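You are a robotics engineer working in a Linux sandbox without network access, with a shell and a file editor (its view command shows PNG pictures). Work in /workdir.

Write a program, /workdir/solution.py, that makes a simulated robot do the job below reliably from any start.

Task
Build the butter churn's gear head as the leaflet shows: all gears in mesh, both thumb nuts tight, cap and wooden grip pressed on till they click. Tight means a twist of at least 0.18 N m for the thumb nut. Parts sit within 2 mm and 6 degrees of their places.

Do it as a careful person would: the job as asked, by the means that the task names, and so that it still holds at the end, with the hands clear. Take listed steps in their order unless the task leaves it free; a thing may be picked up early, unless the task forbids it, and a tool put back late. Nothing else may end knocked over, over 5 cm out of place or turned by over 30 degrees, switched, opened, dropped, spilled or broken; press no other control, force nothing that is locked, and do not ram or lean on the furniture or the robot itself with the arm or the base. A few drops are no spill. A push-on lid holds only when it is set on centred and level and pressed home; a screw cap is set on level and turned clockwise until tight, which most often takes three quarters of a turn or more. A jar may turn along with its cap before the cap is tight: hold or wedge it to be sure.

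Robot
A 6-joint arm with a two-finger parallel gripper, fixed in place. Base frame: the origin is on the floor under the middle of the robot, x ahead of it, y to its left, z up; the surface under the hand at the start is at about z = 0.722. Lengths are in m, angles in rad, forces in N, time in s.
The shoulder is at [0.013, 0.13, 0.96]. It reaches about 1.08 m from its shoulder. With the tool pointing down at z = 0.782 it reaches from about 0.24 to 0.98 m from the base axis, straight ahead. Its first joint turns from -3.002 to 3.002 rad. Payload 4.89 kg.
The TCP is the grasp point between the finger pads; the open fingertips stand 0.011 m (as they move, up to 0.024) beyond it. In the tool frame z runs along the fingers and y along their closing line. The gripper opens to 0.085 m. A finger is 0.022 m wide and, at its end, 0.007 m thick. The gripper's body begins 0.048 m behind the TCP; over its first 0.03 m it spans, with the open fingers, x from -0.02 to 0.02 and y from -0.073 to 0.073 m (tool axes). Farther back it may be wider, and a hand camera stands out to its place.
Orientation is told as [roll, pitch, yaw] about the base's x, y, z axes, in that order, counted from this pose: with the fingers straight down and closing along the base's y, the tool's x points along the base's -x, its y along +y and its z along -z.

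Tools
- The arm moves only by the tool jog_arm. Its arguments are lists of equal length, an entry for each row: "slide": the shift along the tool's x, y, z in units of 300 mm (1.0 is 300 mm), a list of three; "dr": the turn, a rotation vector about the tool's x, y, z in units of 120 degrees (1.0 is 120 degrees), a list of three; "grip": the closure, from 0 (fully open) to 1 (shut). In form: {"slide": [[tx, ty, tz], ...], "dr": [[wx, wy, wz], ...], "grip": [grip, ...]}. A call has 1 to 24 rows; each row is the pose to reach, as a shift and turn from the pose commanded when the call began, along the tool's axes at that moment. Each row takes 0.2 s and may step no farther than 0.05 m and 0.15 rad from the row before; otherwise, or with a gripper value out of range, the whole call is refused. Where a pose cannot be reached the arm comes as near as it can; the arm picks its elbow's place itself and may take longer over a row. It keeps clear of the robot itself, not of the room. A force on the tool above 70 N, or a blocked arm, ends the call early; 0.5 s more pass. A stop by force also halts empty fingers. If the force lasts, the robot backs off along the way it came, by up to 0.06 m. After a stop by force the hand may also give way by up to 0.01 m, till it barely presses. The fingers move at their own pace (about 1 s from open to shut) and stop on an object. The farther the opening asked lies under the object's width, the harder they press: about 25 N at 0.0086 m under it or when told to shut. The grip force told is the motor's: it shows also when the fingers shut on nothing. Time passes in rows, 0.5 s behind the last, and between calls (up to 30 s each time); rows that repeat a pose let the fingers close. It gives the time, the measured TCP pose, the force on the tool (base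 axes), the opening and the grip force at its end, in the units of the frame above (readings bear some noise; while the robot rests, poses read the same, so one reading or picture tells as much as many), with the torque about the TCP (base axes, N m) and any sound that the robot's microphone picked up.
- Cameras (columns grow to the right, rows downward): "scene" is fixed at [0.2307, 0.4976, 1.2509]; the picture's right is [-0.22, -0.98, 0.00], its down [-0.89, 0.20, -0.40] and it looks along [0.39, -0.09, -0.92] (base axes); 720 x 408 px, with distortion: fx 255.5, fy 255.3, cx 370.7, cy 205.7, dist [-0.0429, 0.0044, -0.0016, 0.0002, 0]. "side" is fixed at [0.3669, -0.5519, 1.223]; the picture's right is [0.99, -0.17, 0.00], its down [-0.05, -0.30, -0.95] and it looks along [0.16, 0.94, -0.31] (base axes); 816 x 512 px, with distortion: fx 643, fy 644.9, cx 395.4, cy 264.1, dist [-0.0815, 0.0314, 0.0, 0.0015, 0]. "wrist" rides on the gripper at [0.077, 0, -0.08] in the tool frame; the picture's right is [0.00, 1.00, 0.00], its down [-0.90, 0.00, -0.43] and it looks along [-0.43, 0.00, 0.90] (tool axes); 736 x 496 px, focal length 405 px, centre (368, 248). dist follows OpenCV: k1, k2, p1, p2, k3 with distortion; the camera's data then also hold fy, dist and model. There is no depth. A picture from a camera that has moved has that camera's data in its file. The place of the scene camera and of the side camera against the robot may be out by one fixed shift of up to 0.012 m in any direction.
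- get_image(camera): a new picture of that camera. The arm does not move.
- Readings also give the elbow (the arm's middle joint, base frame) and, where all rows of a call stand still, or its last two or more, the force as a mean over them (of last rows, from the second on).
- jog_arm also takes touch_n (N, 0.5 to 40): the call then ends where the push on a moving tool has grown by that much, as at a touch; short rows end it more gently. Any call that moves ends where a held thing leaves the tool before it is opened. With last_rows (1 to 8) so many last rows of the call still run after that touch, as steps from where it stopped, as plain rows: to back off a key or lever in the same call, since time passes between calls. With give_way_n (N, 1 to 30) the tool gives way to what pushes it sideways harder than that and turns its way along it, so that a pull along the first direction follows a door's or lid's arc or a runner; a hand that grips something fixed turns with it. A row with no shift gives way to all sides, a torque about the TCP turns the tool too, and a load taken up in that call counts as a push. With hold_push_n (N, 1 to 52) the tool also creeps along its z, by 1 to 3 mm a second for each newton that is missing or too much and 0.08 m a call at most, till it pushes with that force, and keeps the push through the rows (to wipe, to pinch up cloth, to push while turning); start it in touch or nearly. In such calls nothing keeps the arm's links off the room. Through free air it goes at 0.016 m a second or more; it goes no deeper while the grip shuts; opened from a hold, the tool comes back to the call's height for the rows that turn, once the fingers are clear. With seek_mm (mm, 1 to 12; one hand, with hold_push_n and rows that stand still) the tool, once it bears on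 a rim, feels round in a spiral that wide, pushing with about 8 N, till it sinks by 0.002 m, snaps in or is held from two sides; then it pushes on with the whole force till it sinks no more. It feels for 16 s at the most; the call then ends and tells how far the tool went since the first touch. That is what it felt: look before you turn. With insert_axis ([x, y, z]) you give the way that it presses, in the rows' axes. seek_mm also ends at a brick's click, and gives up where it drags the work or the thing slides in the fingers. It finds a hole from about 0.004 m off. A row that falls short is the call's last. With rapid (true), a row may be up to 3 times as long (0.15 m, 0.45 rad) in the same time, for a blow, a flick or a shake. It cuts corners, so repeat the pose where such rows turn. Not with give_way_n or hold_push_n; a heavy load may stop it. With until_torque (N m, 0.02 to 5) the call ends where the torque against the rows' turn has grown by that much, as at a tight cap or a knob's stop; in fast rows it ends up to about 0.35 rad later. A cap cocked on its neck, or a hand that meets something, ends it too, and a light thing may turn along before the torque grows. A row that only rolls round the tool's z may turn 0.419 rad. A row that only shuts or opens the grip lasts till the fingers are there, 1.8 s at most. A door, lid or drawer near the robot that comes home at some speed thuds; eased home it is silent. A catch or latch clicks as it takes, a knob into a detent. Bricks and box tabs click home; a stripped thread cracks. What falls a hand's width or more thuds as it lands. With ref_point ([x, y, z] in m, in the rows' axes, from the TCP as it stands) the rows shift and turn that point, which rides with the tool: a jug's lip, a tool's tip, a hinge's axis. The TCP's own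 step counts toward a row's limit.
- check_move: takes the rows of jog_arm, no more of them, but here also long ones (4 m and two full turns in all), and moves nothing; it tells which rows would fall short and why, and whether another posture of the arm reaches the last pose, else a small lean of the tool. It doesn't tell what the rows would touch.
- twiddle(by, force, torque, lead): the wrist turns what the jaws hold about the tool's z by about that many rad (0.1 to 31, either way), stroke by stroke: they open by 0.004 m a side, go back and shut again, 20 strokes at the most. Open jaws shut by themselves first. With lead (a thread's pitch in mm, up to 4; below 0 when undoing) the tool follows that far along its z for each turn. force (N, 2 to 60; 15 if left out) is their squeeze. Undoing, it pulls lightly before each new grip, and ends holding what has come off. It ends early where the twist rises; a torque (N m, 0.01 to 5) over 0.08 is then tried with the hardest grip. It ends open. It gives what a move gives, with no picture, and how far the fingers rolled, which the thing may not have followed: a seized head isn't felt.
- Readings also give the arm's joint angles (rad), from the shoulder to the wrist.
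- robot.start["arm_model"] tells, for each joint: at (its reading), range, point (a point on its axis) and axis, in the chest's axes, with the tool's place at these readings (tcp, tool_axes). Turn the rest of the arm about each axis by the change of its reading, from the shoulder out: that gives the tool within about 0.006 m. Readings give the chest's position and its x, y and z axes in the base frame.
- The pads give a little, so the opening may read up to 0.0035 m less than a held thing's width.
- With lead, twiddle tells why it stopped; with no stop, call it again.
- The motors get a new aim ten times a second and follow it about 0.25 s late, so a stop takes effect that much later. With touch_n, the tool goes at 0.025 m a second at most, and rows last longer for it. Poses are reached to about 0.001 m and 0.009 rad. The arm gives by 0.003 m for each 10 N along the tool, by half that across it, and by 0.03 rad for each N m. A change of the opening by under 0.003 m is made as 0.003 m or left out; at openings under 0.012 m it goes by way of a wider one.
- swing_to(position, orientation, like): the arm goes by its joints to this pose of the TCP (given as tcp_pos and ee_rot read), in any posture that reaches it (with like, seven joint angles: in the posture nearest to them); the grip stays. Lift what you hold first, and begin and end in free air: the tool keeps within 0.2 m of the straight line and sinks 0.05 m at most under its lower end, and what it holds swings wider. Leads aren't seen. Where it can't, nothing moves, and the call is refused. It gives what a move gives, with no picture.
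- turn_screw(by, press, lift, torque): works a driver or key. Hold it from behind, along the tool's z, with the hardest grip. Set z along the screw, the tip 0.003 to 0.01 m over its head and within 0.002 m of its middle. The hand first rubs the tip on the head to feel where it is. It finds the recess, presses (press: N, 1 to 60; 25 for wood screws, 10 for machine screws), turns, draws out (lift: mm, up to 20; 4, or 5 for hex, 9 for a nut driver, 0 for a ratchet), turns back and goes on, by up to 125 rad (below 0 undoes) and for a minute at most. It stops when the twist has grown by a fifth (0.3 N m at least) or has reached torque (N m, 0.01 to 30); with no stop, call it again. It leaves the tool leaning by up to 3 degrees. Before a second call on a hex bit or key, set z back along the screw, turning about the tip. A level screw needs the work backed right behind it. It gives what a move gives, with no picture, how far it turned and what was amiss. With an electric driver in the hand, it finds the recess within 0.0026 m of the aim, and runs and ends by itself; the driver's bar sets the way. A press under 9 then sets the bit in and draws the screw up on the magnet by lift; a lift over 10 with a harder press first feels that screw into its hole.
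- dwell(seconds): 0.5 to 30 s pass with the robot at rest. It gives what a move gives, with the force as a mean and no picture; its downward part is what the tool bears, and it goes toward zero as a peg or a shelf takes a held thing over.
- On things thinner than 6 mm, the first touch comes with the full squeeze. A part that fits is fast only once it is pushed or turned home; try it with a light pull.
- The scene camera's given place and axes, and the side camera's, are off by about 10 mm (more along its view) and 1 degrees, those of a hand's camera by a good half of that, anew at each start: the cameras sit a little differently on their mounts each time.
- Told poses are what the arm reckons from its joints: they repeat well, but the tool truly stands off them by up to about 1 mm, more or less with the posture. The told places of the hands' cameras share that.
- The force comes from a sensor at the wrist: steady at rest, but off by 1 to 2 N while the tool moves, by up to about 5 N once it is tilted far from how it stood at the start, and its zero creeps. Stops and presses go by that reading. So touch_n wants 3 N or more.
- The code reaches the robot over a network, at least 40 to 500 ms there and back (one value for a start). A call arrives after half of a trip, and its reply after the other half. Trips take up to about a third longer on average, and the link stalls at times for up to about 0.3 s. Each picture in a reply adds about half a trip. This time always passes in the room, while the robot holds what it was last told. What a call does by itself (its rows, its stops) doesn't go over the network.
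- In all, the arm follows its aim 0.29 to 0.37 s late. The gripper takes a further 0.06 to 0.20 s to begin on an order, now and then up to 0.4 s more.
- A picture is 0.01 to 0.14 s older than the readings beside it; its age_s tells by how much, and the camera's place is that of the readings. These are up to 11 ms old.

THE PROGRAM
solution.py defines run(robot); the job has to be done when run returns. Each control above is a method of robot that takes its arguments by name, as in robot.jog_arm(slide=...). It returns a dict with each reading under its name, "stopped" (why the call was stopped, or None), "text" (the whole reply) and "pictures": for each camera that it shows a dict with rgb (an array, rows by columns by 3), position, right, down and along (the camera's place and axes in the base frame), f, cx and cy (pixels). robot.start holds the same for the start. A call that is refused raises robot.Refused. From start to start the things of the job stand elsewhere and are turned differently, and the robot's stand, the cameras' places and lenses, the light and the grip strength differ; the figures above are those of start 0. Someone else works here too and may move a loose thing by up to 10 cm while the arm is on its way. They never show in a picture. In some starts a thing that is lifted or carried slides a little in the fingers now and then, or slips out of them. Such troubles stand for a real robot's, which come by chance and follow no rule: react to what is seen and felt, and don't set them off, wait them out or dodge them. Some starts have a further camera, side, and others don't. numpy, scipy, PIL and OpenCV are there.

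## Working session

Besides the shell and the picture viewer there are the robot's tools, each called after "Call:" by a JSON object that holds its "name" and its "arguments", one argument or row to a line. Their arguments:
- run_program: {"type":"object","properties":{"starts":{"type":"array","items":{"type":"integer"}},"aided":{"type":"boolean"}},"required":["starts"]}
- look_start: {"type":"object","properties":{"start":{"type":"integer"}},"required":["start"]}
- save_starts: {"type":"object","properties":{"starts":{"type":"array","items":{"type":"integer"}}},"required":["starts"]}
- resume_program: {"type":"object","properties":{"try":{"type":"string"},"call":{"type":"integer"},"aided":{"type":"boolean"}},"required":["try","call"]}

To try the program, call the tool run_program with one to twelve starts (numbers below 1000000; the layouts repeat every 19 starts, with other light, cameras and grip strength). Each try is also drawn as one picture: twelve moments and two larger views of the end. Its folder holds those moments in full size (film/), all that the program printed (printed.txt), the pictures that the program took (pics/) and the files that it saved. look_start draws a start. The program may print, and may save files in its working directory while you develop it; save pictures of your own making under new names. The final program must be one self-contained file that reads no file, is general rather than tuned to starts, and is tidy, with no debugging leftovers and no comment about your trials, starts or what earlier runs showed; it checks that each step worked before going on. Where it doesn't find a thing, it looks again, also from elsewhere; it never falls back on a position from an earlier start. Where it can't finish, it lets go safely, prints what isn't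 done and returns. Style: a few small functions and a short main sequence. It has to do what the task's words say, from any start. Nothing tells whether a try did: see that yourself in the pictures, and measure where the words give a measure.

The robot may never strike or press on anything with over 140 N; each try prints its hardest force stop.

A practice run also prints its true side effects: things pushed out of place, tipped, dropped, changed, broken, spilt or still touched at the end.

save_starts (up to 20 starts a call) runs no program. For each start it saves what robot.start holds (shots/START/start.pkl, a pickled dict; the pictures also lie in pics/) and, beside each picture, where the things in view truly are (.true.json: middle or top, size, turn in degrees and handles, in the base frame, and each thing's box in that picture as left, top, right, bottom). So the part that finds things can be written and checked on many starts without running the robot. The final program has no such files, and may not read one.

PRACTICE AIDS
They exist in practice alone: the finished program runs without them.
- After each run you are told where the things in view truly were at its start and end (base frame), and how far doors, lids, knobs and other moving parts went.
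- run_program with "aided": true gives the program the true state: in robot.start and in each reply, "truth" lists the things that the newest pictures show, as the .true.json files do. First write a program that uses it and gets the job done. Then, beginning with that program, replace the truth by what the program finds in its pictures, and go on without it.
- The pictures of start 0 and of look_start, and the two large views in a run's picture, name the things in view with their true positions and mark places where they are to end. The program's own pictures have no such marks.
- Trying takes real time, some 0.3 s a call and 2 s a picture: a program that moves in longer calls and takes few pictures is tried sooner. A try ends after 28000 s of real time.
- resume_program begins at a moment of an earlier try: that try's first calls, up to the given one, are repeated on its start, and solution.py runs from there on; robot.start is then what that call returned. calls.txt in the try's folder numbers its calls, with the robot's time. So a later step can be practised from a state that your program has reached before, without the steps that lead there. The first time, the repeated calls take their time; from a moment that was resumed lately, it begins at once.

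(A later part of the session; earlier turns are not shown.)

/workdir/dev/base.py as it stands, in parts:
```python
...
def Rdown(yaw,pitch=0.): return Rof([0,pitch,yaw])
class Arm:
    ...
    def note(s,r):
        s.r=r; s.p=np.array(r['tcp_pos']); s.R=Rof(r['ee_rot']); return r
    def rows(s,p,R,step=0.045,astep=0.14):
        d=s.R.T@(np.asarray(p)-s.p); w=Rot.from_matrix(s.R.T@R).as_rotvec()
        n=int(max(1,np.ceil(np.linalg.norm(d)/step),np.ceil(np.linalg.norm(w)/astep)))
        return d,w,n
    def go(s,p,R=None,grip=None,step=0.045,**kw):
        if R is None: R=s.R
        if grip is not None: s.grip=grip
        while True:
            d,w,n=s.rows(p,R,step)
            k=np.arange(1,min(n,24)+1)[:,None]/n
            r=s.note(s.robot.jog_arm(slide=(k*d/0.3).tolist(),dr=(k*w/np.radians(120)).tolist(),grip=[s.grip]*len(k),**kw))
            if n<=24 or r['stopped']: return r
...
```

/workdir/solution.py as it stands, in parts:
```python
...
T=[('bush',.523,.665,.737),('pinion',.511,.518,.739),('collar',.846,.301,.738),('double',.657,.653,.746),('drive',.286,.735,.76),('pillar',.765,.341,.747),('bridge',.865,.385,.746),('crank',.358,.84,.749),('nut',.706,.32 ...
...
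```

View /workdir/pics/a.png

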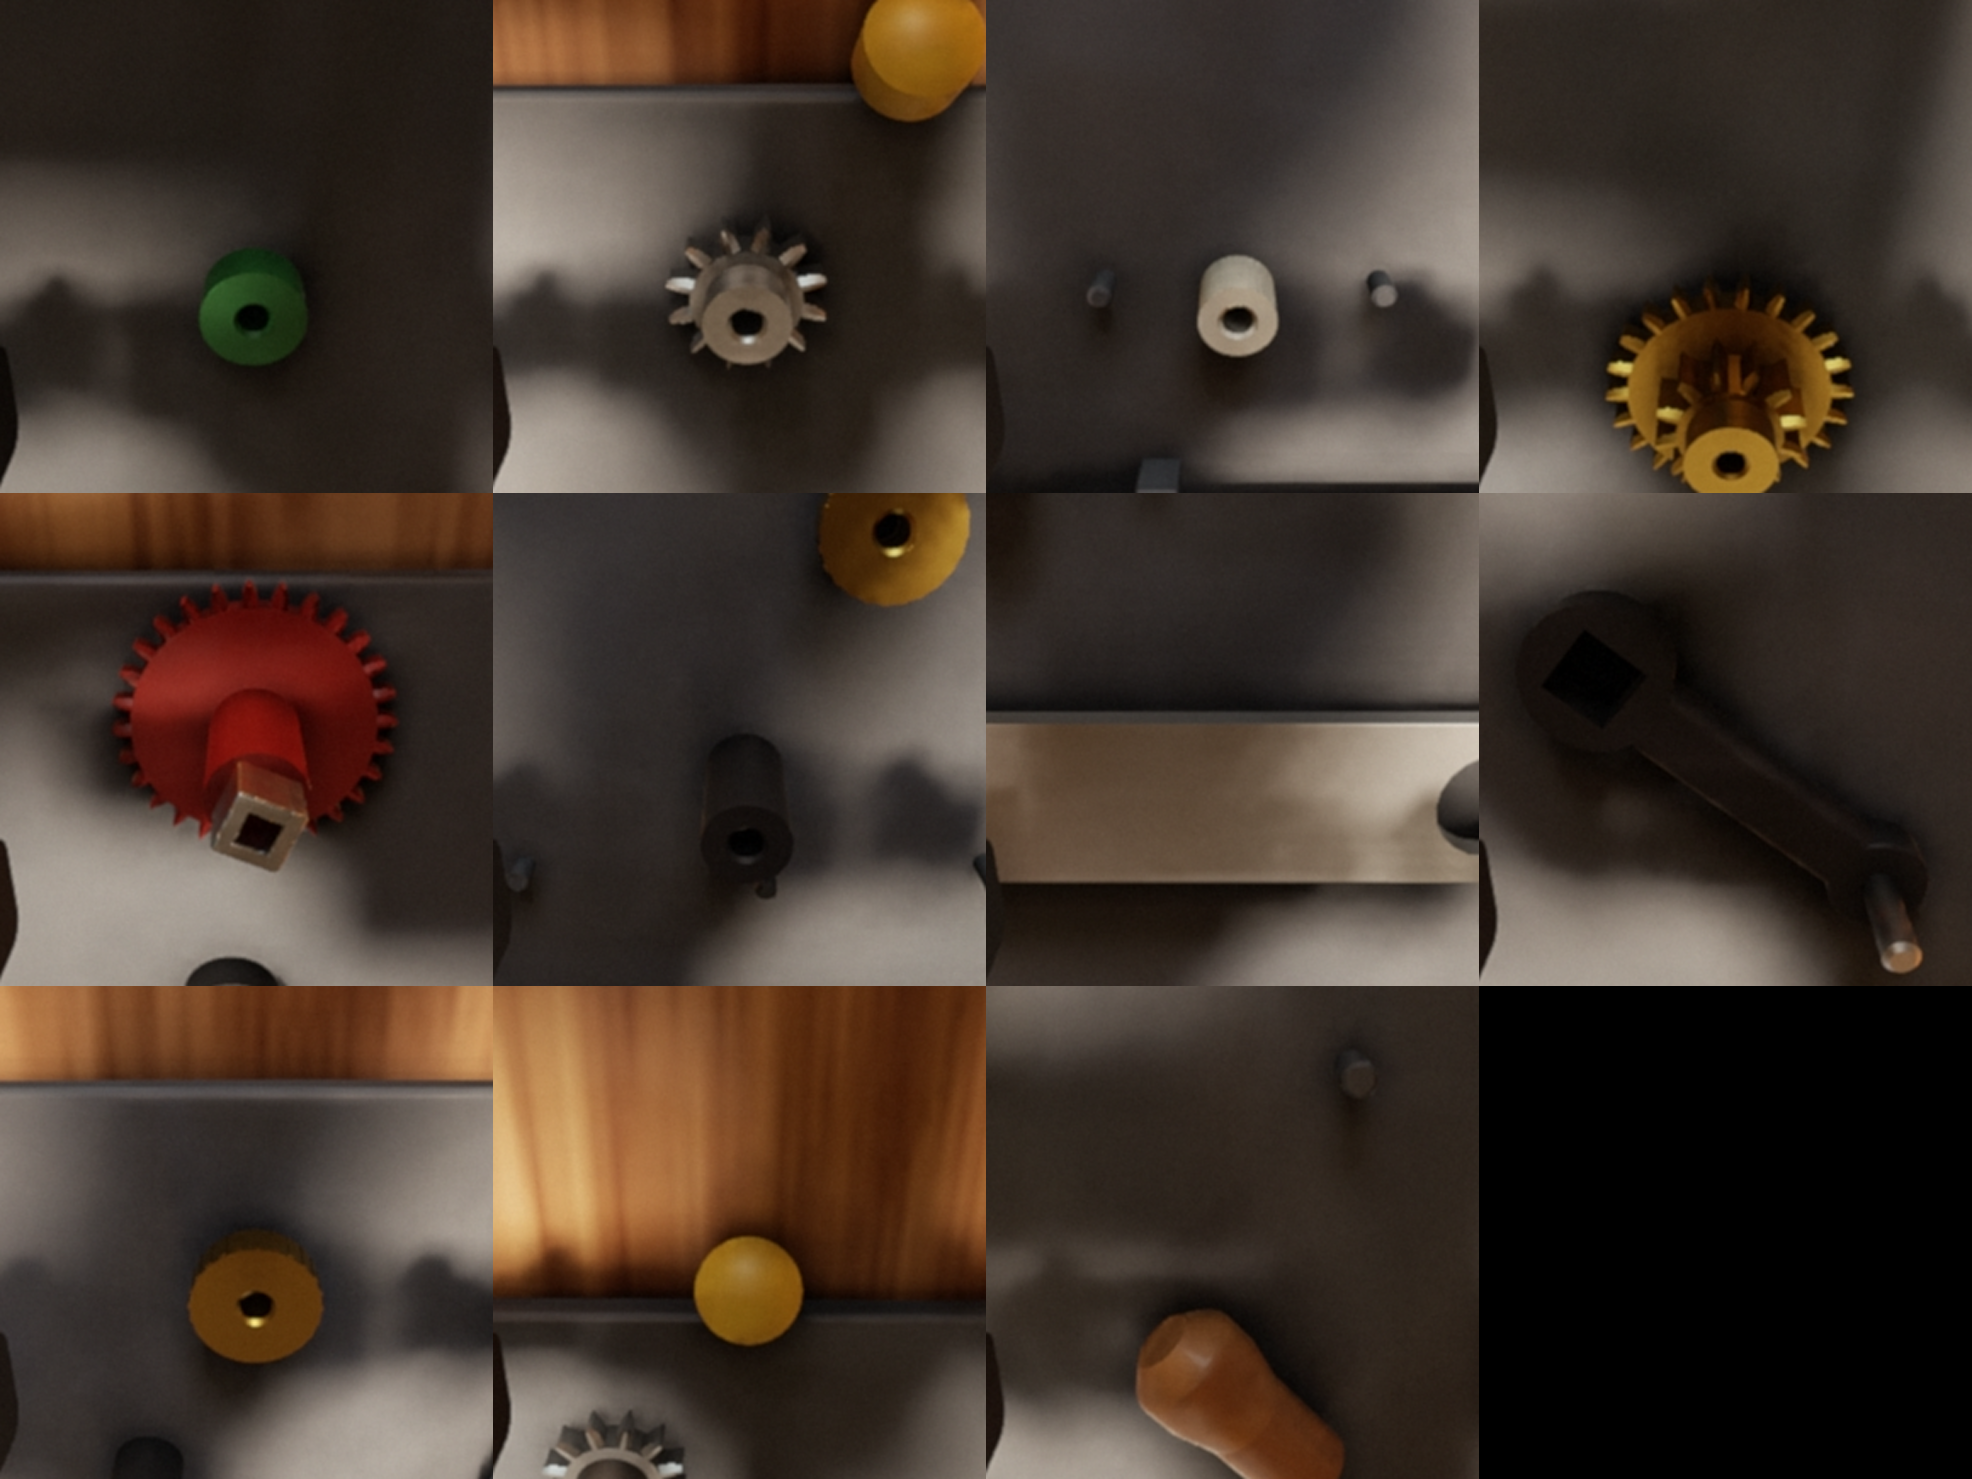

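View /workdir/pics/b.png

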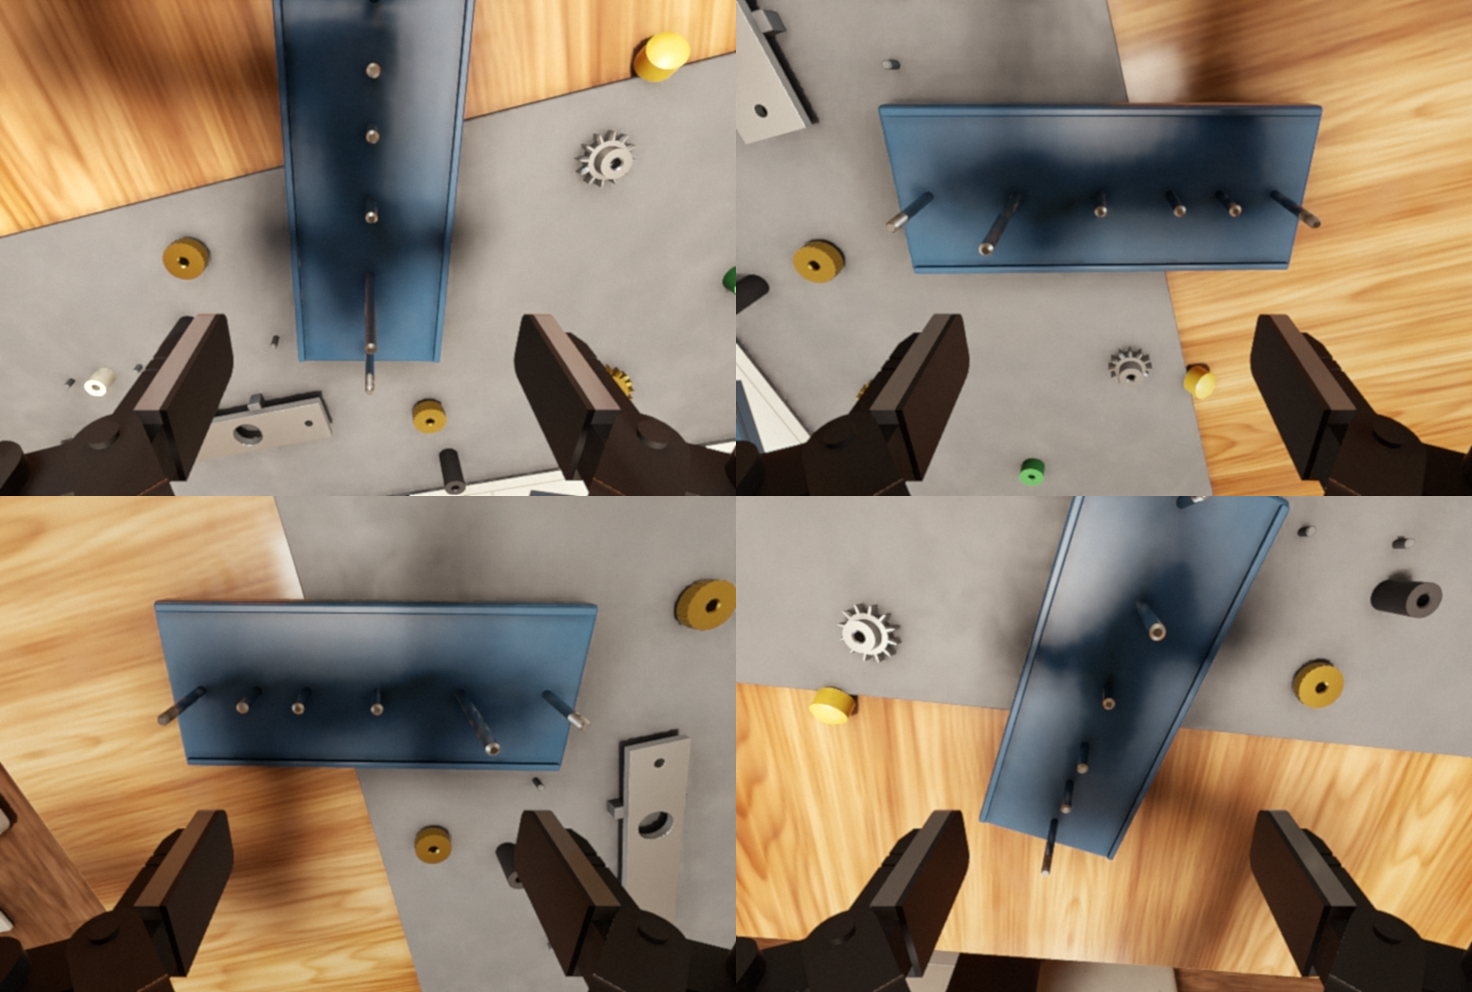

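View /workdir/pics/c.png

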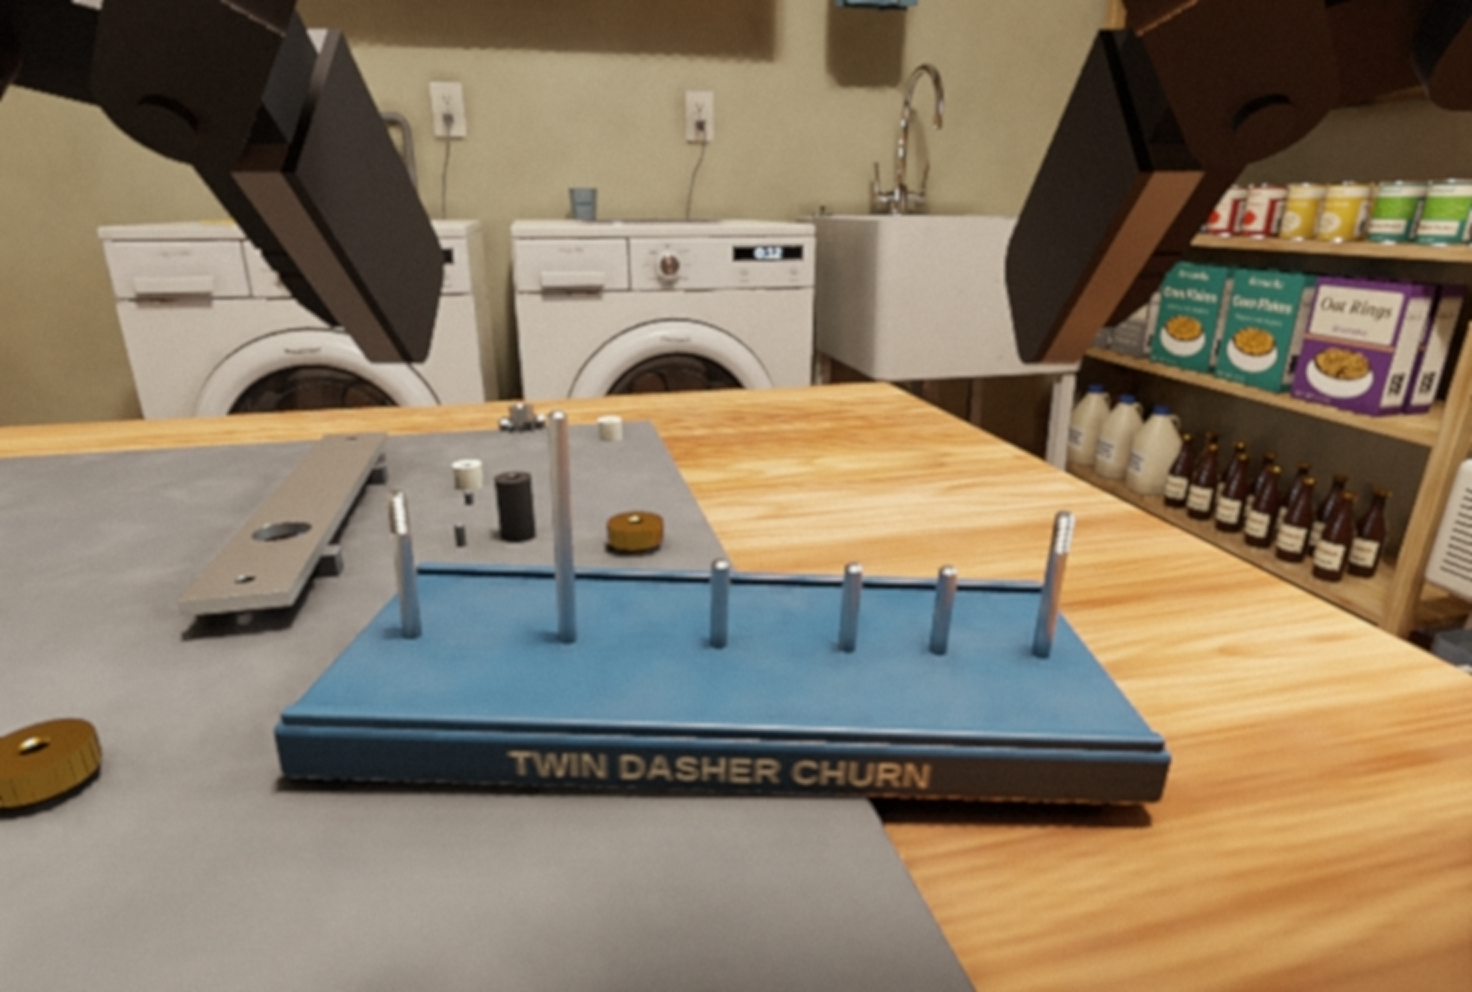

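```bash
cd /workdir; cat > dev/e2.py <<'E'
def run(robot):
    a=Arm(robot)
    R=Rdown(np.pi/4); a.go([0.55,0.45,0.92],R)
    def jog(rows,rots=None,**kw):
        p0,R0_=a.p.copy(),a.R.copy()
        rots=rots if rots is not None else np.zeros((len(rows),3))
        a.note(robot.jog_arm(slide=(np.array(rows)/300).tolist(),dr=(np.array(rots)/np.radians(120)).tolist(),grip=[0]*len(rows),**kw))
        print(len(rows),rows[-1],rots[-1],'->',np.round(R0_.T@(a.p-p0)*1e3,1),np.round(Rot.from_matrix(R0_.T@a.R).as_rotvec(),3),' abs',np.round(R.T@(a.p-[0.55,0.45,0.92])*1e3,1),np.round(Rot.from_matrix(R.T@a.R).as_rotvec(),3),a.r['time'])
    for i in range(4): jog([[0,0,0]])
    for d in [.1,.2,.3,.5,.7,1,1.5,2,3]:
        jog([[d,0,0]]); jog([[-d,0,0]])
    for d in [.3,.3,.3,.3,.3,.3]: jog([[0,d,0]])
    for i in range(6): jog([[0,0,10]]); jog([[0,0,-10]])
    for i in range(3): jog([[0,0,10]]*4); jog([[0,0,-10]]*4)
    for i in range(6): jog([[0,0,-5],[0,0.3,0]])
    for w in [.001,.002,.004,.006,.01,.02]:
        jog([[0,0,0]],[[0,0,w]]); jog([[0,0,0]],[[0,0,-w]])
    for i in range(3): jog([[0,0,10]],touch_n=5); jog([[0,0,-10]],touch_n=5)
    print(robot.dwell(seconds=1)['text'])
E
cat dev/base.py dev/e2.py > solution.py
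```

```text
(no output)
```

Call:
{"name": "run_program", "arguments": {
  "starts": [0],
  "aided": true
}}

```text
start 0: the program ran to its end; ended at 74 s after 72 calls; force stops 0; side effects: none; picture: runs/005_start0/film.png
truly, at the start (base frame, m): gear case middle [0.602, 0.403, 0.778], turned -149.0 degrees; wide bush middle [0.523, 0.665, 0.737], turned -14.0 degrees; pinion middle [0.916, 0.188, 0.739], turned 101.0 degrees; collar middle [0.843, 0.175, 0.738], turned 72.0 degrees; pinion middle [0.511, 0.518, 0.739], turned 61.0 degrees; collar middle [0.846, 0.301, 0.738], turned -123.0 degrees; double gear middle [0.657, 0.653, 0.746], turned -110.0 degrees; drive gear middle [0.286, 0.735, 0.76], turned 111.0 degrees; pillar middle [0.765, 0.341, 0.747], turned 164.0 degrees; pillar middle [0.781, 0.594, 0.747], turned -135.0 degrees; bridge middle [0.865, 0.385, 0.746], turned -45.0 degrees; crank middle [0.358, 0.84, 0.749], turned 95.0 degrees; thumb nut middle [0.706, 0.32, 0.738], turned 148.0 degrees; thumb nut middle [0.743, 0.545, 0.738], turned -119.0 degrees; axle cap middle [0.451, 0.503, 0.735], turned -63.0 degrees; wooden grip middle [0.556, 0.78, 0.744], turned 85.0 degrees
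truly, at the end (base frame, m): gear case middle [0.602, 0.403, 0.778], turned -149.0 degrees; wide bush middle [0.523, 0.665, 0.737], turned -14.0 degrees; pinion middle [0.916, 0.188, 0.739], turned 101.0 degrees; collar middle [0.843, 0.175, 0.738], turned 72.0 degrees; pinion middle [0.511, 0.518, 0.739], turned 61.0 degrees; collar middle [0.846, 0.301, 0.738], turned -123.0 degrees; double gear middle [0.657, 0.653, 0.746], turned -110.0 degrees; drive gear middle [0.286, 0.735, 0.76], turned 111.0 degrees; pillar middle [0.765, 0.341, 0.747], turned 164.0 degrees; pillar middle [0.781, 0.594, 0.747], turned -135.0 degrees; bridge middle [0.865, 0.385, 0.746], turned -45.0 degrees; crank middle [0.358, 0.84, 0.749], turned 95.0 degrees; thumb nut middle [0.706, 0.32, 0.738], turned 148.0 degrees; thumb nut middle [0.743, 0.545, 0.738], turned -119.0 degrees; axle cap middle [0.451, 0.503, 0.735], turned -63.0 degrees; wooden grip middle [0.556, 0.78, 0.744], turned 85.0 degrees
[-0.6  0.4  0.4] [0. 0. 0.]  abs [-0.4  3.2  0.3] [ 0.002 -0.003  0.001] 53.3
2 [0, 0.3, 0] [0. 0. 0.] -> [-0.1  0.1 -0.8] [0. 0. 0.]  abs [-0.5  3.3 -0.5] [ 0.002 -0.003  0.001] 54.4
1 [0, 0, 0] [0, 0, 0.001] -> [ 0.1 -0.1 -0. ] [0. 0. 0.]  abs [-0.4  3.3 -0.5] [ 0.002 -0.003  0.001] 55.3
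1 [0, 0, 0] [0, 0, -0.001] -> [0. 0. 0.] [0. 0. 0.]  abs [-0.4  3.3 -0.5] [ 0.002 -0.003  0.001] 56.2
1 [0, 0, 0] [0, 0, 0.002] -> [0. 0. 0.] [0. 0. 0.]  abs [-0.4  3.3 -0.5] [ 0.002 -0.003  0.001] 57.2
1 [0, 0, 0] [0, 0, -0.002] -> [0. 0. 0.] [0. 0. 0.]  abs [-0.4  3.3 -0.5] [ 0.002 -0.003  0.001] 58.1
1 [0, 0, 0] [0, 0, 0.004] -> [0. 0. 0.] [0. 0. 0.]  abs [-0.4  3.3 -0.5] [ 0.002 -0.003  0.001] 59.0
1 [0, 0, 0] [0, 0, -0.004] -> [0. 0. 0.] [0. 0. 0.]  abs [-0.4  3.3 -0.5] [ 0.002 -0.003  0.001] 59.9
1 [0, 0, 0] [0, 0, 0.006] -> [0. 0. 0.] [0. 0. 0.]  abs [-0.4  3.3 -0.5] [ 0.002 -0.003  0.001] 60.8
1 [0, 0, 0] [0, 0, -0.006] -> [0. 0. 0.] [0. 0. 0.]  abs [-0.4  3.3 -0.5] [ 0.002 -0.003  0.001] 61.7
1 [0, 0, 0] [0, 0, 0.01] -> [-0.1  0.1  0.9] [ 0.    -0.001  0.009]  abs [-0.5  3.3  0.4] [ 0.002 -0.004  0.01 ] 62.6
1 [0, 0, 0] [0, 0, -0.01] -> [-0.1  0.1  0. ] [-0.     0.001 -0.009]  abs [-0.6  3.4  0.4] [ 0.002 -0.003  0.001] 63.6
1 [0, 0, 0] [0, 0, 0.02] -> [0. 0. 0.] [0.   0.   0.02]  abs [-0.6  3.4  0.4] [ 0.002 -0.003  0.021] 64.5
1 [0, 0, 0] [0, 0, -0.02] -> [-0.  -0.  -0.1] [-0.   -0.   -0.02]  abs [-0.6  3.4  0.3] [ 0.002 -0.003  0.001] 65.4
1 [0, 0, 10] [0. 0. 0.] -> [ 0.  -0.1  9.7] [0. 0. 0.]  abs [-0.6  3.3 10. ] [ 0.002 -0.003  0.001] 66.5
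1 [0, 0, -10] [0. 0. 0.] -> [ 0.1  0.1 -9.7] [0. 0. 0.]  abs [-0.4  3.4  0.3] [ 0.002 -0.003  0.001] 67.6
1 [0, 0, 10] [0. 0. 0.] -> [ 0.4 -0.1  9.4] [0. 0. 0.]  abs [-0.1  3.3  9.7] [ 0.002 -0.003  0.001] 68.7
1 [0, 0, -10] [0. 0. 0.] -> [-0.5 -0.  -9.9] [0. 0. 0.]  abs [-0.5  3.3 -0.2] [ 0.002 -0.003  0.001] 69.8
1 [0, 0, 10] [0. 0. 0.] -> [ 0.2  0.2 10.2] [0. 0. 0.]  abs [-0.4  3.5 10. ] [ 0.002 -0.003  0.001] 71.0
1 [0, 0, -10] [0. 0. 0.] -> [  0.1  -0.  -10.5] [0. 0. 0.]  abs [-0.2  3.5 -0.5] [ 0.002 -0.003  0.001] 72.1
time: 73.7
tcp_pos: [0.5477, 0.4525, 0.9202]
ee_rot: [-0.002, -0.003, 0.784]
ft_force: [0.0, -0.1, -0.7]
mean force: [-0.04, -0.18, -0.68]
moment: [0.02, -0.01, -0.01]
gripper_width: 0.0853
grasp_force: 0.1
joint angles: [0.546, 0.489, 0.0, 1.541, 2.033, 1.573, -0.237]
elbow: [0.2269, 0.1091, 1.3349]
chest position: [0.0001, -0.0, 0.96]
chest axes: [[1.0, 0.0, 0.0], [0.0, 1.0, 0.0], [0.0, 0.0, 1.0]]
```

```bash
cd /workdir; cat $(ls -d runs/*|tail -1)/printed.txt
```

```text
1 [0, 0, 0] [0. 0. 0.] -> [ 0.3 -0.1 -0.1] [-0.002 -0.001  0.   ]  abs [-0.2 -0.2  0.1] [ 0.002 -0.003  0.001] 3.0
1 [0, 0, 0] [0. 0. 0.] -> [0.  0.  0.1] [0. 0. 0.]  abs [-0.2 -0.2  0.2] [ 0.002 -0.003  0.001] 3.9
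1 [0, 0, 0] [0. 0. 0.] -> [0. 0. 0.] [0. 0. 0.]  abs [-0.2 -0.2  0.2] [ 0.002 -0.003  0.001] 4.8
1 [0, 0, 0] [0. 0. 0.] -> [0. 0. 0.] [0. 0. 0.]  abs [-0.2 -0.2  0.2] [ 0.002 -0.003  0.001] 5.7
1 [0.1, 0, 0] [0. 0. 0.] -> [-0.  -0.  -0.1] [0. 0. 0.]  abs [-0.2 -0.2  0.1] [ 0.002 -0.003  0.001] 6.6
1 [-0.1, 0, 0] [0. 0. 0.] -> [0.  0.  0.1] [0. 0. 0.]  abs [-0.2 -0.2  0.2] [ 0.002 -0.003  0.001] 7.5
1 [0.2, 0, 0] [0. 0. 0.] -> [0. 0. 0.] [0. 0. 0.]  abs [-0.2 -0.2  0.2] [ 0.002 -0.003  0.001] 8.5
1 [-0.2, 0, 0] [0. 0. 0.] -> [0. 0. 0.] [0. 0. 0.]  abs [-0.2 -0.2  0.2] [ 0.002 -0.003  0.001] 9.4
1 [0.3, 0, 0] [0. 0. 0.] -> [0. 0. 0.] [0. 0. 0.]  abs [-0.2 -0.2  0.2] [ 0.002 -0.003  0.001] 10.3
1 [-0.3, 0, 0] [0. 0. 0.] -> [0. 0. 0.] [0. 0. 0.]  abs [-0.2 -0.2  0.2] [ 0.002 -0.003  0.001] 11.2
1 [0.5, 0, 0] [0. 0. 0.] -> [0. 0. 0.] [0. 0. 0.]  abs [-0.2 -0.2  0.2] [ 0.002 -0.003  0.001] 12.1
1 [-0.5, 0, 0] [0. 0. 0.] -> [0. 0. 0.] [0. 0. 0.]  abs [-0.2 -0.2  0.2] [ 0.002 -0.003  0.001] 13.0
1 [0.7, 0, 0] [0. 0. 0.] -> [0. 0. 0.] [0. 0. 0.]  abs [-0.2 -0.2  0.2] [ 0.002 -0.003  0.001] 13.9
1 [-0.7, 0, 0] [0. 0. 0.] -> [0. 0. 0.] [0. 0. 0.]  abs [-0.2 -0.2  0.2] [ 0.002 -0.003  0.001] 14.9
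1 [1, 0, 0] [0. 0. 0.] -> [ 1.  -0.6 -0.3] [0. 0. 0.]  abs [ 0.8 -0.8 -0.1] [ 0.002 -0.003  0.001] 15.8
1 [-1, 0, 0] [0. 0. 0.] -> [-0.8  0.6  0.2] [0. 0. 0.]  abs [ 0.  -0.1  0.1] [ 0.002 -0.003  0.001] 16.7
1 [1.5, 0, 0] [0. 0. 0.] -> [ 1.5  0.4 -0.2] [0. 0. 0.]  abs [ 1.5  0.2 -0.1] [ 0.002 -0.003  0.001] 17.6
1 [-1.5, 0, 0] [0. 0. 0.] -> [-1.5 -0.4  0.2] [0. 0. 0.]  abs [ 0.  -0.1  0.1] [ 0.002 -0.003  0.001] 18.5
1 [2, 0, 0] [0. 0. 0.] -> [ 2.2 -0.2 -0. ] [0. 0. 0.]  abs [ 2.2 -0.4  0.1] [ 0.002 -0.003  0.001] 19.4
1 [-2, 0, 0] [0. 0. 0.] -> [-2.4  0.4  0.1] [0. 0. 0.]  abs [-0.2  0.1  0.2] [ 0.002 -0.003  0.001] 20.3
1 [3, 0, 0] [0. 0. 0.] -> [ 2.8 -0.1 -0.1] [0. 0. 0.]  abs [ 2.6 -0.1  0.1] [ 0.002 -0.003  0.001] 21.3
1 [-3, 0, 0] [0. 0. 0.] -> [-2.5  0.  -0.2] [0. 0. 0.]  abs [ 0.1 -0.1 -0.1] [ 0.002 -0.003  0.001] 22.2
1 [0, 0.3, 0] [0. 0. 0.] -> [ 0.1 -0.1  0.1] [0. 0. 0.]  abs [ 0.1 -0.1  0. ] [ 0.002 -0.003  0.001] 23.1
1 [0, 0.3, 0] [0. 0. 0.] -> [-0.  -0.  -0.1] [0. 0. 0.]  abs [ 0.1 -0.1 -0.1] [ 0.002 -0.003  0.001] 24.0
1 [0, 0.3, 0] [0. 0. 0.] -> [ 0.3  0.7 -0. ] [0. 0. 0.]  abs [ 0.4  0.6 -0.1] [ 0.002 -0.003  0.001] 24.9
1 [0, 0.3, 0] [0. 0. 0.] -> [-0.6  0.8 -0.1] [0. 0. 0.]  abs [-0.1  1.4 -0.2] [ 0.002 -0.003  0.001] 25.8
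1 [0, 0.3, 0] [0. 0. 0.] -> [0. 0. 0.] [0. 0. 0.]  abs [-0.1  1.4 -0.2] [ 0.002 -0.003  0.001] 26.7
1 [0, 0.3, 0] [0. 0. 0.] -> [0. 0. 0.] [0. 0. 0.]  abs [-0.1  1.4 -0.2] [ 0.002 -0.003  0.001] 27.7
1 [0, 0, 10] [0. 0. 0.] -> [ 0.5  0.7 10.7] [ 0.     0.001 -0.   ]  abs [ 0.3  2.1 10.5] [ 0.002 -0.002  0.001] 28.6
1 [0, 0, -10] [0. 0. 0.] -> [ -0.6  -0.7 -11. ] [-0.    -0.001  0.   ]  abs [-0.3  1.4 -0.5] [ 0.002 -0.003  0.001] 29.5
1 [0, 0, 10] [0. 0. 0.] -> [ 0.2 -0.3 10.9] [ 0.     0.001 -0.   ]  abs [-0.1  1.1 10.4] [ 0.002 -0.002  0.001] 30.4
1 [0, 0, -10] [0. 0. 0.] -> [ -0.    0.4 -11.1] [-0.    -0.001  0.   ]  abs [-0.1  1.6 -0.7] [ 0.002 -0.003  0.001] 31.3
1 [0, 0, 10] [0. 0. 0.] -> [ 0.1 -0.  10.8] [ 0.     0.001 -0.   ]  abs [-0.1  1.5 10.1] [ 0.002 -0.002  0.001] 32.2
1 [0, 0, -10] [0. 0. 0.] -> [  0.   0. -11.] [-0.    -0.001  0.   ]  abs [-0.   1.6 -0.9] [ 0.002 -0.003  0.001] 33.1
1 [0, 0, 10] [0. 0. 0.] -> [-0.1  0.2 11. ] [ 0.     0.001 -0.   ]  abs [-0.1  1.7 10.1] [ 0.002 -0.002  0.001] 34.1
1 [0, 0, -10] [0. 0. 0.] -> [ 0.2  0.2 -9.9] [-0.    -0.001  0.   ]  abs [0.1 1.9 0.2] [ 0.002 -0.003  0.001] 35.0
1 [0, 0, 10] [0. 0. 0.] -> [ 0.  -0.1 10. ] [0. 0. 0.]  abs [ 0.1  1.8 10.2] [ 0.002 -0.003  0.001] 35.9
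1 [0, 0, -10] [0. 0. 0.] -> [ -0.2   0.  -10.7] [0. 0. 0.]  abs [-0.1  1.8 -0.5] [ 0.002 -0.003  0.001] 36.8
1 [0, 0, 10] [0. 0. 0.] -> [ 0.2  0.  10.7] [ 0.     0.001 -0.   ]  abs [ 0.   1.8 10.2] [ 0.002 -0.002  0.001] 37.7
1 [0, 0, -10] [0. 0. 0.] -> [  0.    0.  -10.8] [-0.    -0.001  0.   ]  abs [ 0.1  1.9 -0.6] [ 0.002 -0.003  0.001] 38.6
4 [0, 0, 10] [0. 0. 0.] -> [-0.1 -0.1 10.7] [0. 0. 0.]  abs [-0.1  1.8 10.1] [ 0.002 -0.003  0.001] 40.1
4 [0, 0, -10] [0. 0. 0.] -> [  0.2   0.2 -10.5] [0. 0. 0.]  abs [ 0.1  2.  -0.4] [ 0.002 -0.003  0.001] 41.7
4 [0, 0, 10] [0. 0. 0.] -> [-0.  -0.  10.5] [0. 0. 0.]  abs [ 0.1  1.9 10.1] [ 0.002 -0.003  0.001] 43.2
4 [0, 0, -10] [0. 0. 0.] -> [ -0.1  -0.1 -10.5] [0. 0. 0.]  abs [ 0.   1.8 -0.4] [ 0.002 -0.003  0.001] 44.7
4 [0, 0, 10] [0. 0. 0.] -> [ 0.2  0.2 10.4] [0. 0. 0.]  abs [ 0.1  2.  10. ] [ 0.002 -0.003  0.001] 46.2
4 [0, 0, -10] [0. 0. 0.] -> [-0.2 -0.  -9.8] [0. 0. 0.]  abs [0.  2.  0.2] [ 0.002 -0.003  0.001] 47.7
2 [0, 0.3, 0] [0. 0. 0.] -> [0. 0. 0.] [0. 0. 0.]  abs [0.  2.  0.2] [ 0.002 -0.003  0.001] 48.8
2 [0, 0.3, 0] [0. 0. 0.] -> [-0.1 -0.1  0. ] [0. 0. 0.]  abs [-0.1  1.9  0.2] [ 0.002 -0.003  0.001] 50.0
2 [0, 0.3, 0] [0. 0. 0.] -> [ 0.1  0.1 -0. ] [0. 0. 0.]  abs [0.  2.  0.2] [ 0.002 -0.003  0.001] 51.1
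2 [0, 0.3, 0] [0. 0. 0.] -> [ 0.2  0.8 -0.3] [0. 0. 0.]  abs [ 0.2  2.8 -0.1] [ 0.002 -0.003  0.001] 52.2
2 [0, 0.3, 0] [0. 0. 0.] -> [-0.6  0.4  0.4] [0. 0. 0.]  abs [-0.4  3.2  0.3] [ 0.002 -0.003  0.001] 53.3
2 [0, 0.3, 0] [0. 0. 0.] -> [-0.1  0.1 -0.8] [0. 0. 0.]  abs [-0.5  3.3 -0.5] [ 0.002 -0.003  0.001] 54.4
1 [0, 0, 0] [0, 0, 0.001] -> [ 0.1 -0.1 -0. ] [0. 0. 0.]  abs [-0.4  3.3 -0.5] [ 0.002 -0.003  0.001] 55.3
1 [0, 0, 0] [0, 0, -0.001] -> [0. 0. 0.] [0. 0. 0.]  abs [-0.4  3.3 -0.5] [ 0.002 -0.003  0.001] 56.2
1 [0, 0, 0] [0, 0, 0.002] -> [0. 0. 0.] [0. 0. 0.]  abs [-0.4  3.3 -0.5] [ 0.002 -0.003  0.001] 57.2
1 [0, 0, 0] [0, 0, -0.002] -> [0. 0. 0.] [0. 0. 0.]  abs [-0.4  3.3 -0.5] [ 0.002 -0.003  0.001] 58.1
1 [0, 0, 0] [0, 0, 0.004] -> [0. 0. 0.] [0. 0. 0.]  abs [-0.4  3.3 -0.5] [ 0.002 -0.003  0.001] 59.0
1 [0, 0, 0] [0, 0, -0.004] -> [0. 0. 0.] [0. 0. 0.]  abs [-0.4  3.3 -0.5] [ 0.002 -0.003  0.001] 59.9
1 [0, 0, 0] [0, 0, 0.006] -> [0. 0. 0.] [0. 0. 0.]  abs [-0.4  3.3 -0.5] [ 0.002 -0.003  0.001] 60.8
1 [0, 0, 0] [0, 0, -0.006] -> [0. 0. 0.] [0. 0. 0.]  abs [-0.4  3.3 -0.5] [ 0.002 -0.003  0.001] 61.7
1 [0, 0, 0] [0, 0, 0.01] -> [-0.1  0.1  0.9] [ 0.    -0.001  0.009]  abs [-0.5  3.3  0.4] [ 0.002 -0.004  0.01 ] 62.6
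1 [0, 0, 0] [0, 0, -0.01] -> [-0.1  0.1  0. ] [-0.     0.001 -0.009]  abs [-0.6  3.4  0.4] [ 0.002 -0.003  0.001] 63.6
1 [0, 0, 0] [0, 0, 0.02] -> [0. 0. 0.] [0.   0.   0.02]  abs [-0.6  3.4  0.4] [ 0.002 -0.003  0.021] 64.5
1 [0, 0, 0] [0, 0, -0.02] -> [-0.  -0.  -0.1] [-0.   -0.   -0.02]  abs [-0.6  3.4  0.3] [ 0.002 -0.003  0.001] 65.4
1 [0, 0, 10] [0. 0. 0.] -> [ 0.  -0.1  9.7] [0. 0. 0.]  abs [-0.6  3.3 10. ] [ 0.002 -0.003  0.001] 66.5
1 [0, 0, -10] [0. 0. 0.] -> [ 0.1  0.1 -9.7] [0. 0. 0.]  abs [-0.4  3.4  0.3] [ 0.002 -0.003  0.001] 67.6
1 [0, 0, 10] [0. 0. 0.] -> [ 0.4 -0.1  9.4] [0. 0. 0.]  abs [-0.1  3.3  9.7] [ 0.002 -0.003  0.001] 68.7
1 [0, 0, -10] [0. 0. 0.] -> [-0.5 -0.  -9.9] [0. 0. 0.]  abs [-0.5  3.3 -0.2] [ 0.002 -0.003  0.001] 69.8
1 [0, 0, 10] [0. 0. 0.] -> [ 0.2  0.2 10.2] [0. 0. 0.]  abs [-0.4  3.5 10. ] [ 0.002 -0.003  0.001] 71.0
1 [0, 0, -10] [0. 0. 0.] -> [  0.1  -0.  -10.5] [0. 0. 0.]  abs [-0.2  3.5 -0.5] [ 0.002 -0.003  0.001] 72.1
time: 73.7
tcp_pos: [0.5477, 0.4525, 0.9202]
ee_rot: [-0.002, -0.003, 0.784]
ft_force: [0.0, -0.1, -0.7]
mean force: [-0.04, -0.18, -0.68]
moment: [0.02, -0.01, -0.01]
gripper_width: 0.0853
grasp_force: 0.1
joint angles: [0.546, 0.489, 0.0, 1.541, 2.033, 1.573, -0.237]
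elbow: [0.2269, 0.1091, 1.3349]
chest position: [0.0001, -0.0, 0.96]
chest axes: [[1.0, 0.0, 0.0], [0.0, 1.0, 0.0], [0.0, 0.0, 1.0]]
```

```bash
cd /workdir; cat > dev/base.py <<'E'
import numpy as np, time, cv2, pickle
from scipy.spatial.transform import Rotation as Rot
R0=np.diag([-1.,1,-1])
CAM=np.array([0.077,0,-0.08]); ALONG=np.array([-0.43,0,0.903])
def Rof(rpy): return Rot.from_euler('xyz',rpy).as_matrix()@R0
def rpy_of(R): return Rot.from_matrix(R@R0).as_euler('xyz')
def Rdown(yaw,pitch=0.): return Rof([0,pitch,yaw])
class Arm:
    def __init__(s,robot):
        s.robot=robot; s.grip=0.; s.note(robot.start); s.shots=[]; s.sync()
    def sync(s): s.cp,s.cR=s.p.copy(),s.R.copy()
    def note(s,r):
        s.r=r; s.p=np.array(r['tcp_pos']); s.R=Rof(r['ee_rot']); return r
    def go(s,p=None,R=None,grip=None,step=0.045,astep=0.14,**kw):
        if R is None: R=s.cR
        if p is None: p=s.cp
        p=np.array(p,float)
        if grip is not None: s.grip=grip
        while True:
            d=s.cR.T@(p-s.cp); w=Rot.from_matrix(s.cR.T@R).as_rotvec()
            n=int(max(1,np.ceil(np.linalg.norm(d)/step),np.ceil(np.linalg.norm(w)/astep)))
            k=np.arange(1,min(n,24)+1)[:,None]/n
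            r=s.note(s.robot.jog_arm(slide=(k*d/0.3).tolist(),dr=(k*w/np.radians(120)).tolist(),grip=[s.grip]*len(k),**kw))
            s.cp=s.cp+s.cR@(k[-1]*d); s.cR=s.cR@Rot.from_rotvec(k[-1]*w).as_matrix()
            if r['stopped'] or 'hold_push_n' in kw or 'give_way_n' in kw: s.sync()
            if n<=24 or r['stopped']: return r
    def swing(s,p,R):
        r=s.note(s.robot.swing_to(position=list(map(float,p)),orientation=rpy_of(R).tolist())); s.cp,s.cR=np.array(p,float),R; return r
    def view(s,c,yaw,pitch,dist):
        R=Rdown(yaw,pitch); return np.array(c)-R@ALONG*dist-R@CAM,R
    def shot(s,name=None):
        r=s.robot.get_image(camera='wrist'); pic=r['pictures']['wrist']
        d=dict(pic,tcp=s.p.copy(),R=s.R.copy(),name=name,truth=r.get('truth'),width=s.r['gripper_width'],q=s.r['joint angles']); s.shots.append(d)
        return d
    def save(s): pickle.dump(s.shots,open('shots.pkl','wb'))
E
cat > dev/e3.py <<'E'
def run(robot):
    a=Arm(robot)
    T=[t for t in robot.start['truth']]
    done=set()
    for t in T:
        n=t['name']; c=np.array(t['centre'])
        if n in done or n=='gear case': continue
        if np.hypot(*c[:2])>0.93: continue
        done.add(n)
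        for yaw,pitch,dist in [(45,-35,0.17),(45,0,0.2),(-45,-25,0.19),(135,-25,0.19)]:
            p,R=a.view(c,np.radians(yaw),np.radians(pitch),dist)
            if n in('bridge',): p,R=a.view(c,np.radians(yaw),np.radians(pitch),dist+.05)
            p[2]=max(p[2],0.80)
            a.go([a.p[0],a.p[1],0.93]); a.go([p[0],p[1],0.93],R); r=a.go(p,R)
            if r['stopped']: print(n,yaw,r['stopped'])
            a.shot(n)
    c=np.array([t for t in T if t['name']=='gear case'][0]['centre'])
    a.go([a.p[0],a.p[1],0.95])
    for yaw in [-90,-45,0,45,90,135,170]:
        for pitch,dist in [(0,.22),(-25,.27)]:
            p,R=a.view(c,np.radians(yaw),np.radians(pitch),dist)
            r=a.go(p,R)
            if r['stopped']: print(yaw,r['stopped'])
            a.shot('case')
    a.go([0.5,0.35,0.95],Rdown(0.8))
    for g in [0.2,0.4,0.6,0.7,0.8,0.9,1.0]:
        a.go(grip=g); print(g,a.r['gripper_width'],a.r['grasp_force']); a.shot('fingers')
    a.save()
E
cat dev/base.py dev/e3.py > solution.py
```

```text
(no output)
```

Call:
{"name": "run_program", "arguments": {
  "starts": [13],
  "aided": true
}}

```text
start 13: the program ran to its end; ended at 317 s after 220 calls; force stops 0; side effects: none; picture: runs/006_start13/film.png
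truly, at the start (base frame, m): gear case middle [0.609, 0.393, 0.781], turned -135.0 degrees; wide bush middle [0.312, 0.527, 0.737], turned 85.0 degrees; pinion middle [0.811, 0.399, 0.739], turned 159.0 degrees; collar middle [0.809, 0.183, 0.738], turned 112.0 degrees; pinion middle [0.784, 0.136, 0.739], turned -20.0 degrees; collar middle [0.644, 0.179, 0.738], turned -113.0 degrees; double gear middle [0.476, 0.566, 0.746], turned 33.0 degrees; drive gear middle [0.187, 0.737, 0.76], turned 102.0 degrees; pillar middle [0.476, 0.478, 0.747], turned 22.0 degrees; pillar middle [0.504, 0.422, 0.747], turned -106.0 degrees; bridge middle [0.791, 0.31, 0.746], turned -44.0 degrees; crank middle [0.355, 0.724, 0.749], turned 73.0 degrees; thumb nut middle [0.865, 0.343, 0.738], turned 158.0 degrees; thumb nut middle [0.716, 0.091, 0.732], turned -132.0 degrees; axle cap middle [0.255, 0.649, 0.739], turned -84.0 degrees; wooden grip middle [0.415, 0.485, 0.744], turned 138.0 degrees
truly, at the end (base frame, m): gear case middle [0.609, 0.393, 0.781], turned -135.0 degrees; wide bush middle [0.312, 0.527, 0.737], turned 85.0 degrees; pinion middle [0.811, 0.399, 0.739], turned 159.0 degrees; collar middle [0.809, 0.183, 0.738], turned 112.0 degrees; pinion middle [0.784, 0.136, 0.739], turned -20.0 degrees; collar middle [0.644, 0.179, 0.738], turned -113.0 degrees; double gear middle [0.476, 0.566, 0.746], turned 33.0 degrees; drive gear middle [0.187, 0.737, 0.76], turned 102.0 degrees; pillar middle [0.476, 0.478, 0.747], turned 22.0 degrees; pillar middle [0.504, 0.422, 0.747], turned -106.0 degrees; bridge middle [0.791, 0.31, 0.746], turned -44.0 degrees; crank middle [0.355, 0.724, 0.749], turned 73.0 degrees; thumb nut middle [0.865, 0.343, 0.738], turned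 158.0 degrees; thumb nut middle [0.716, 0.091, 0.732], turned -132.0 degrees; axle cap middle [0.255, 0.649, 0.739], turned -84.0 degrees; wooden grip middle [0.411, 0.481, 0.744], turned -142.0 degrees
0.2 0.0685 0.0
0.4 0.0512 0.0
0.6 0.0344 0.1
0.7 0.0252 0.0
0.8 0.0172 0.0
0.9 0.0084 0.1
1.0 0.0 24.0
```

```bash
cd /workdir; cat > dev/sheet.py <<'E'
import cv2,numpy as np
def sheet(ims,cols,path,labels=None):
    ims=[np.ascontiguousarray(i) for i in ims]
    if labels is not None:
        for i,l in zip(ims,labels): cv2.putText(i,str(l),(3,14),0,0.45,(0,0,0),3); cv2.putText(i,str(l),(3,14),0,0.45,(255,255,0),1)
    while len(ims)%cols: ims.append(ims[0]*0)
    cv2.imwrite(path,np.vstack([np.hstack(ims[i:i+cols]) for i in range(0,len(ims),cols)])[...,::-1])
def gam(im,g=0.65): return (255*(im/255.)**g).astype(np.uint8)
def crop(im,u,v,r,size):
    return cv2.resize(cv2.getRectSubPix(im,(2*r,2*r),(float(u),float(v))),(size,size),interpolation=cv2.INTER_CUBIC)
E
python3 -c "
import sys;sys.path.insert(0,'dev')
from sheet import *
import pickle
S=pickle.load(open('runs/006_start13/shots.pkl','rb'))
S=[s for s in S if s['name'] not in('case','fingers')]
r={'crank':150,'drive gear':110,'double gear':90,'bridge':240,'wooden grip':90}
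ims=[gam(crop(s['rgb'],368,248,r.get(s['name'],55),330))[::-1,::-1] for s in S]
big=[i for i,s in enumerate(S) if s['name'] in r]
sheet([ims[i] for i in big],4,'pics/a.png')
sheet([ims[i] for i in range(len(S)) if i not in big],6,'pics/b.png')
"
```

```text
(no output)
```

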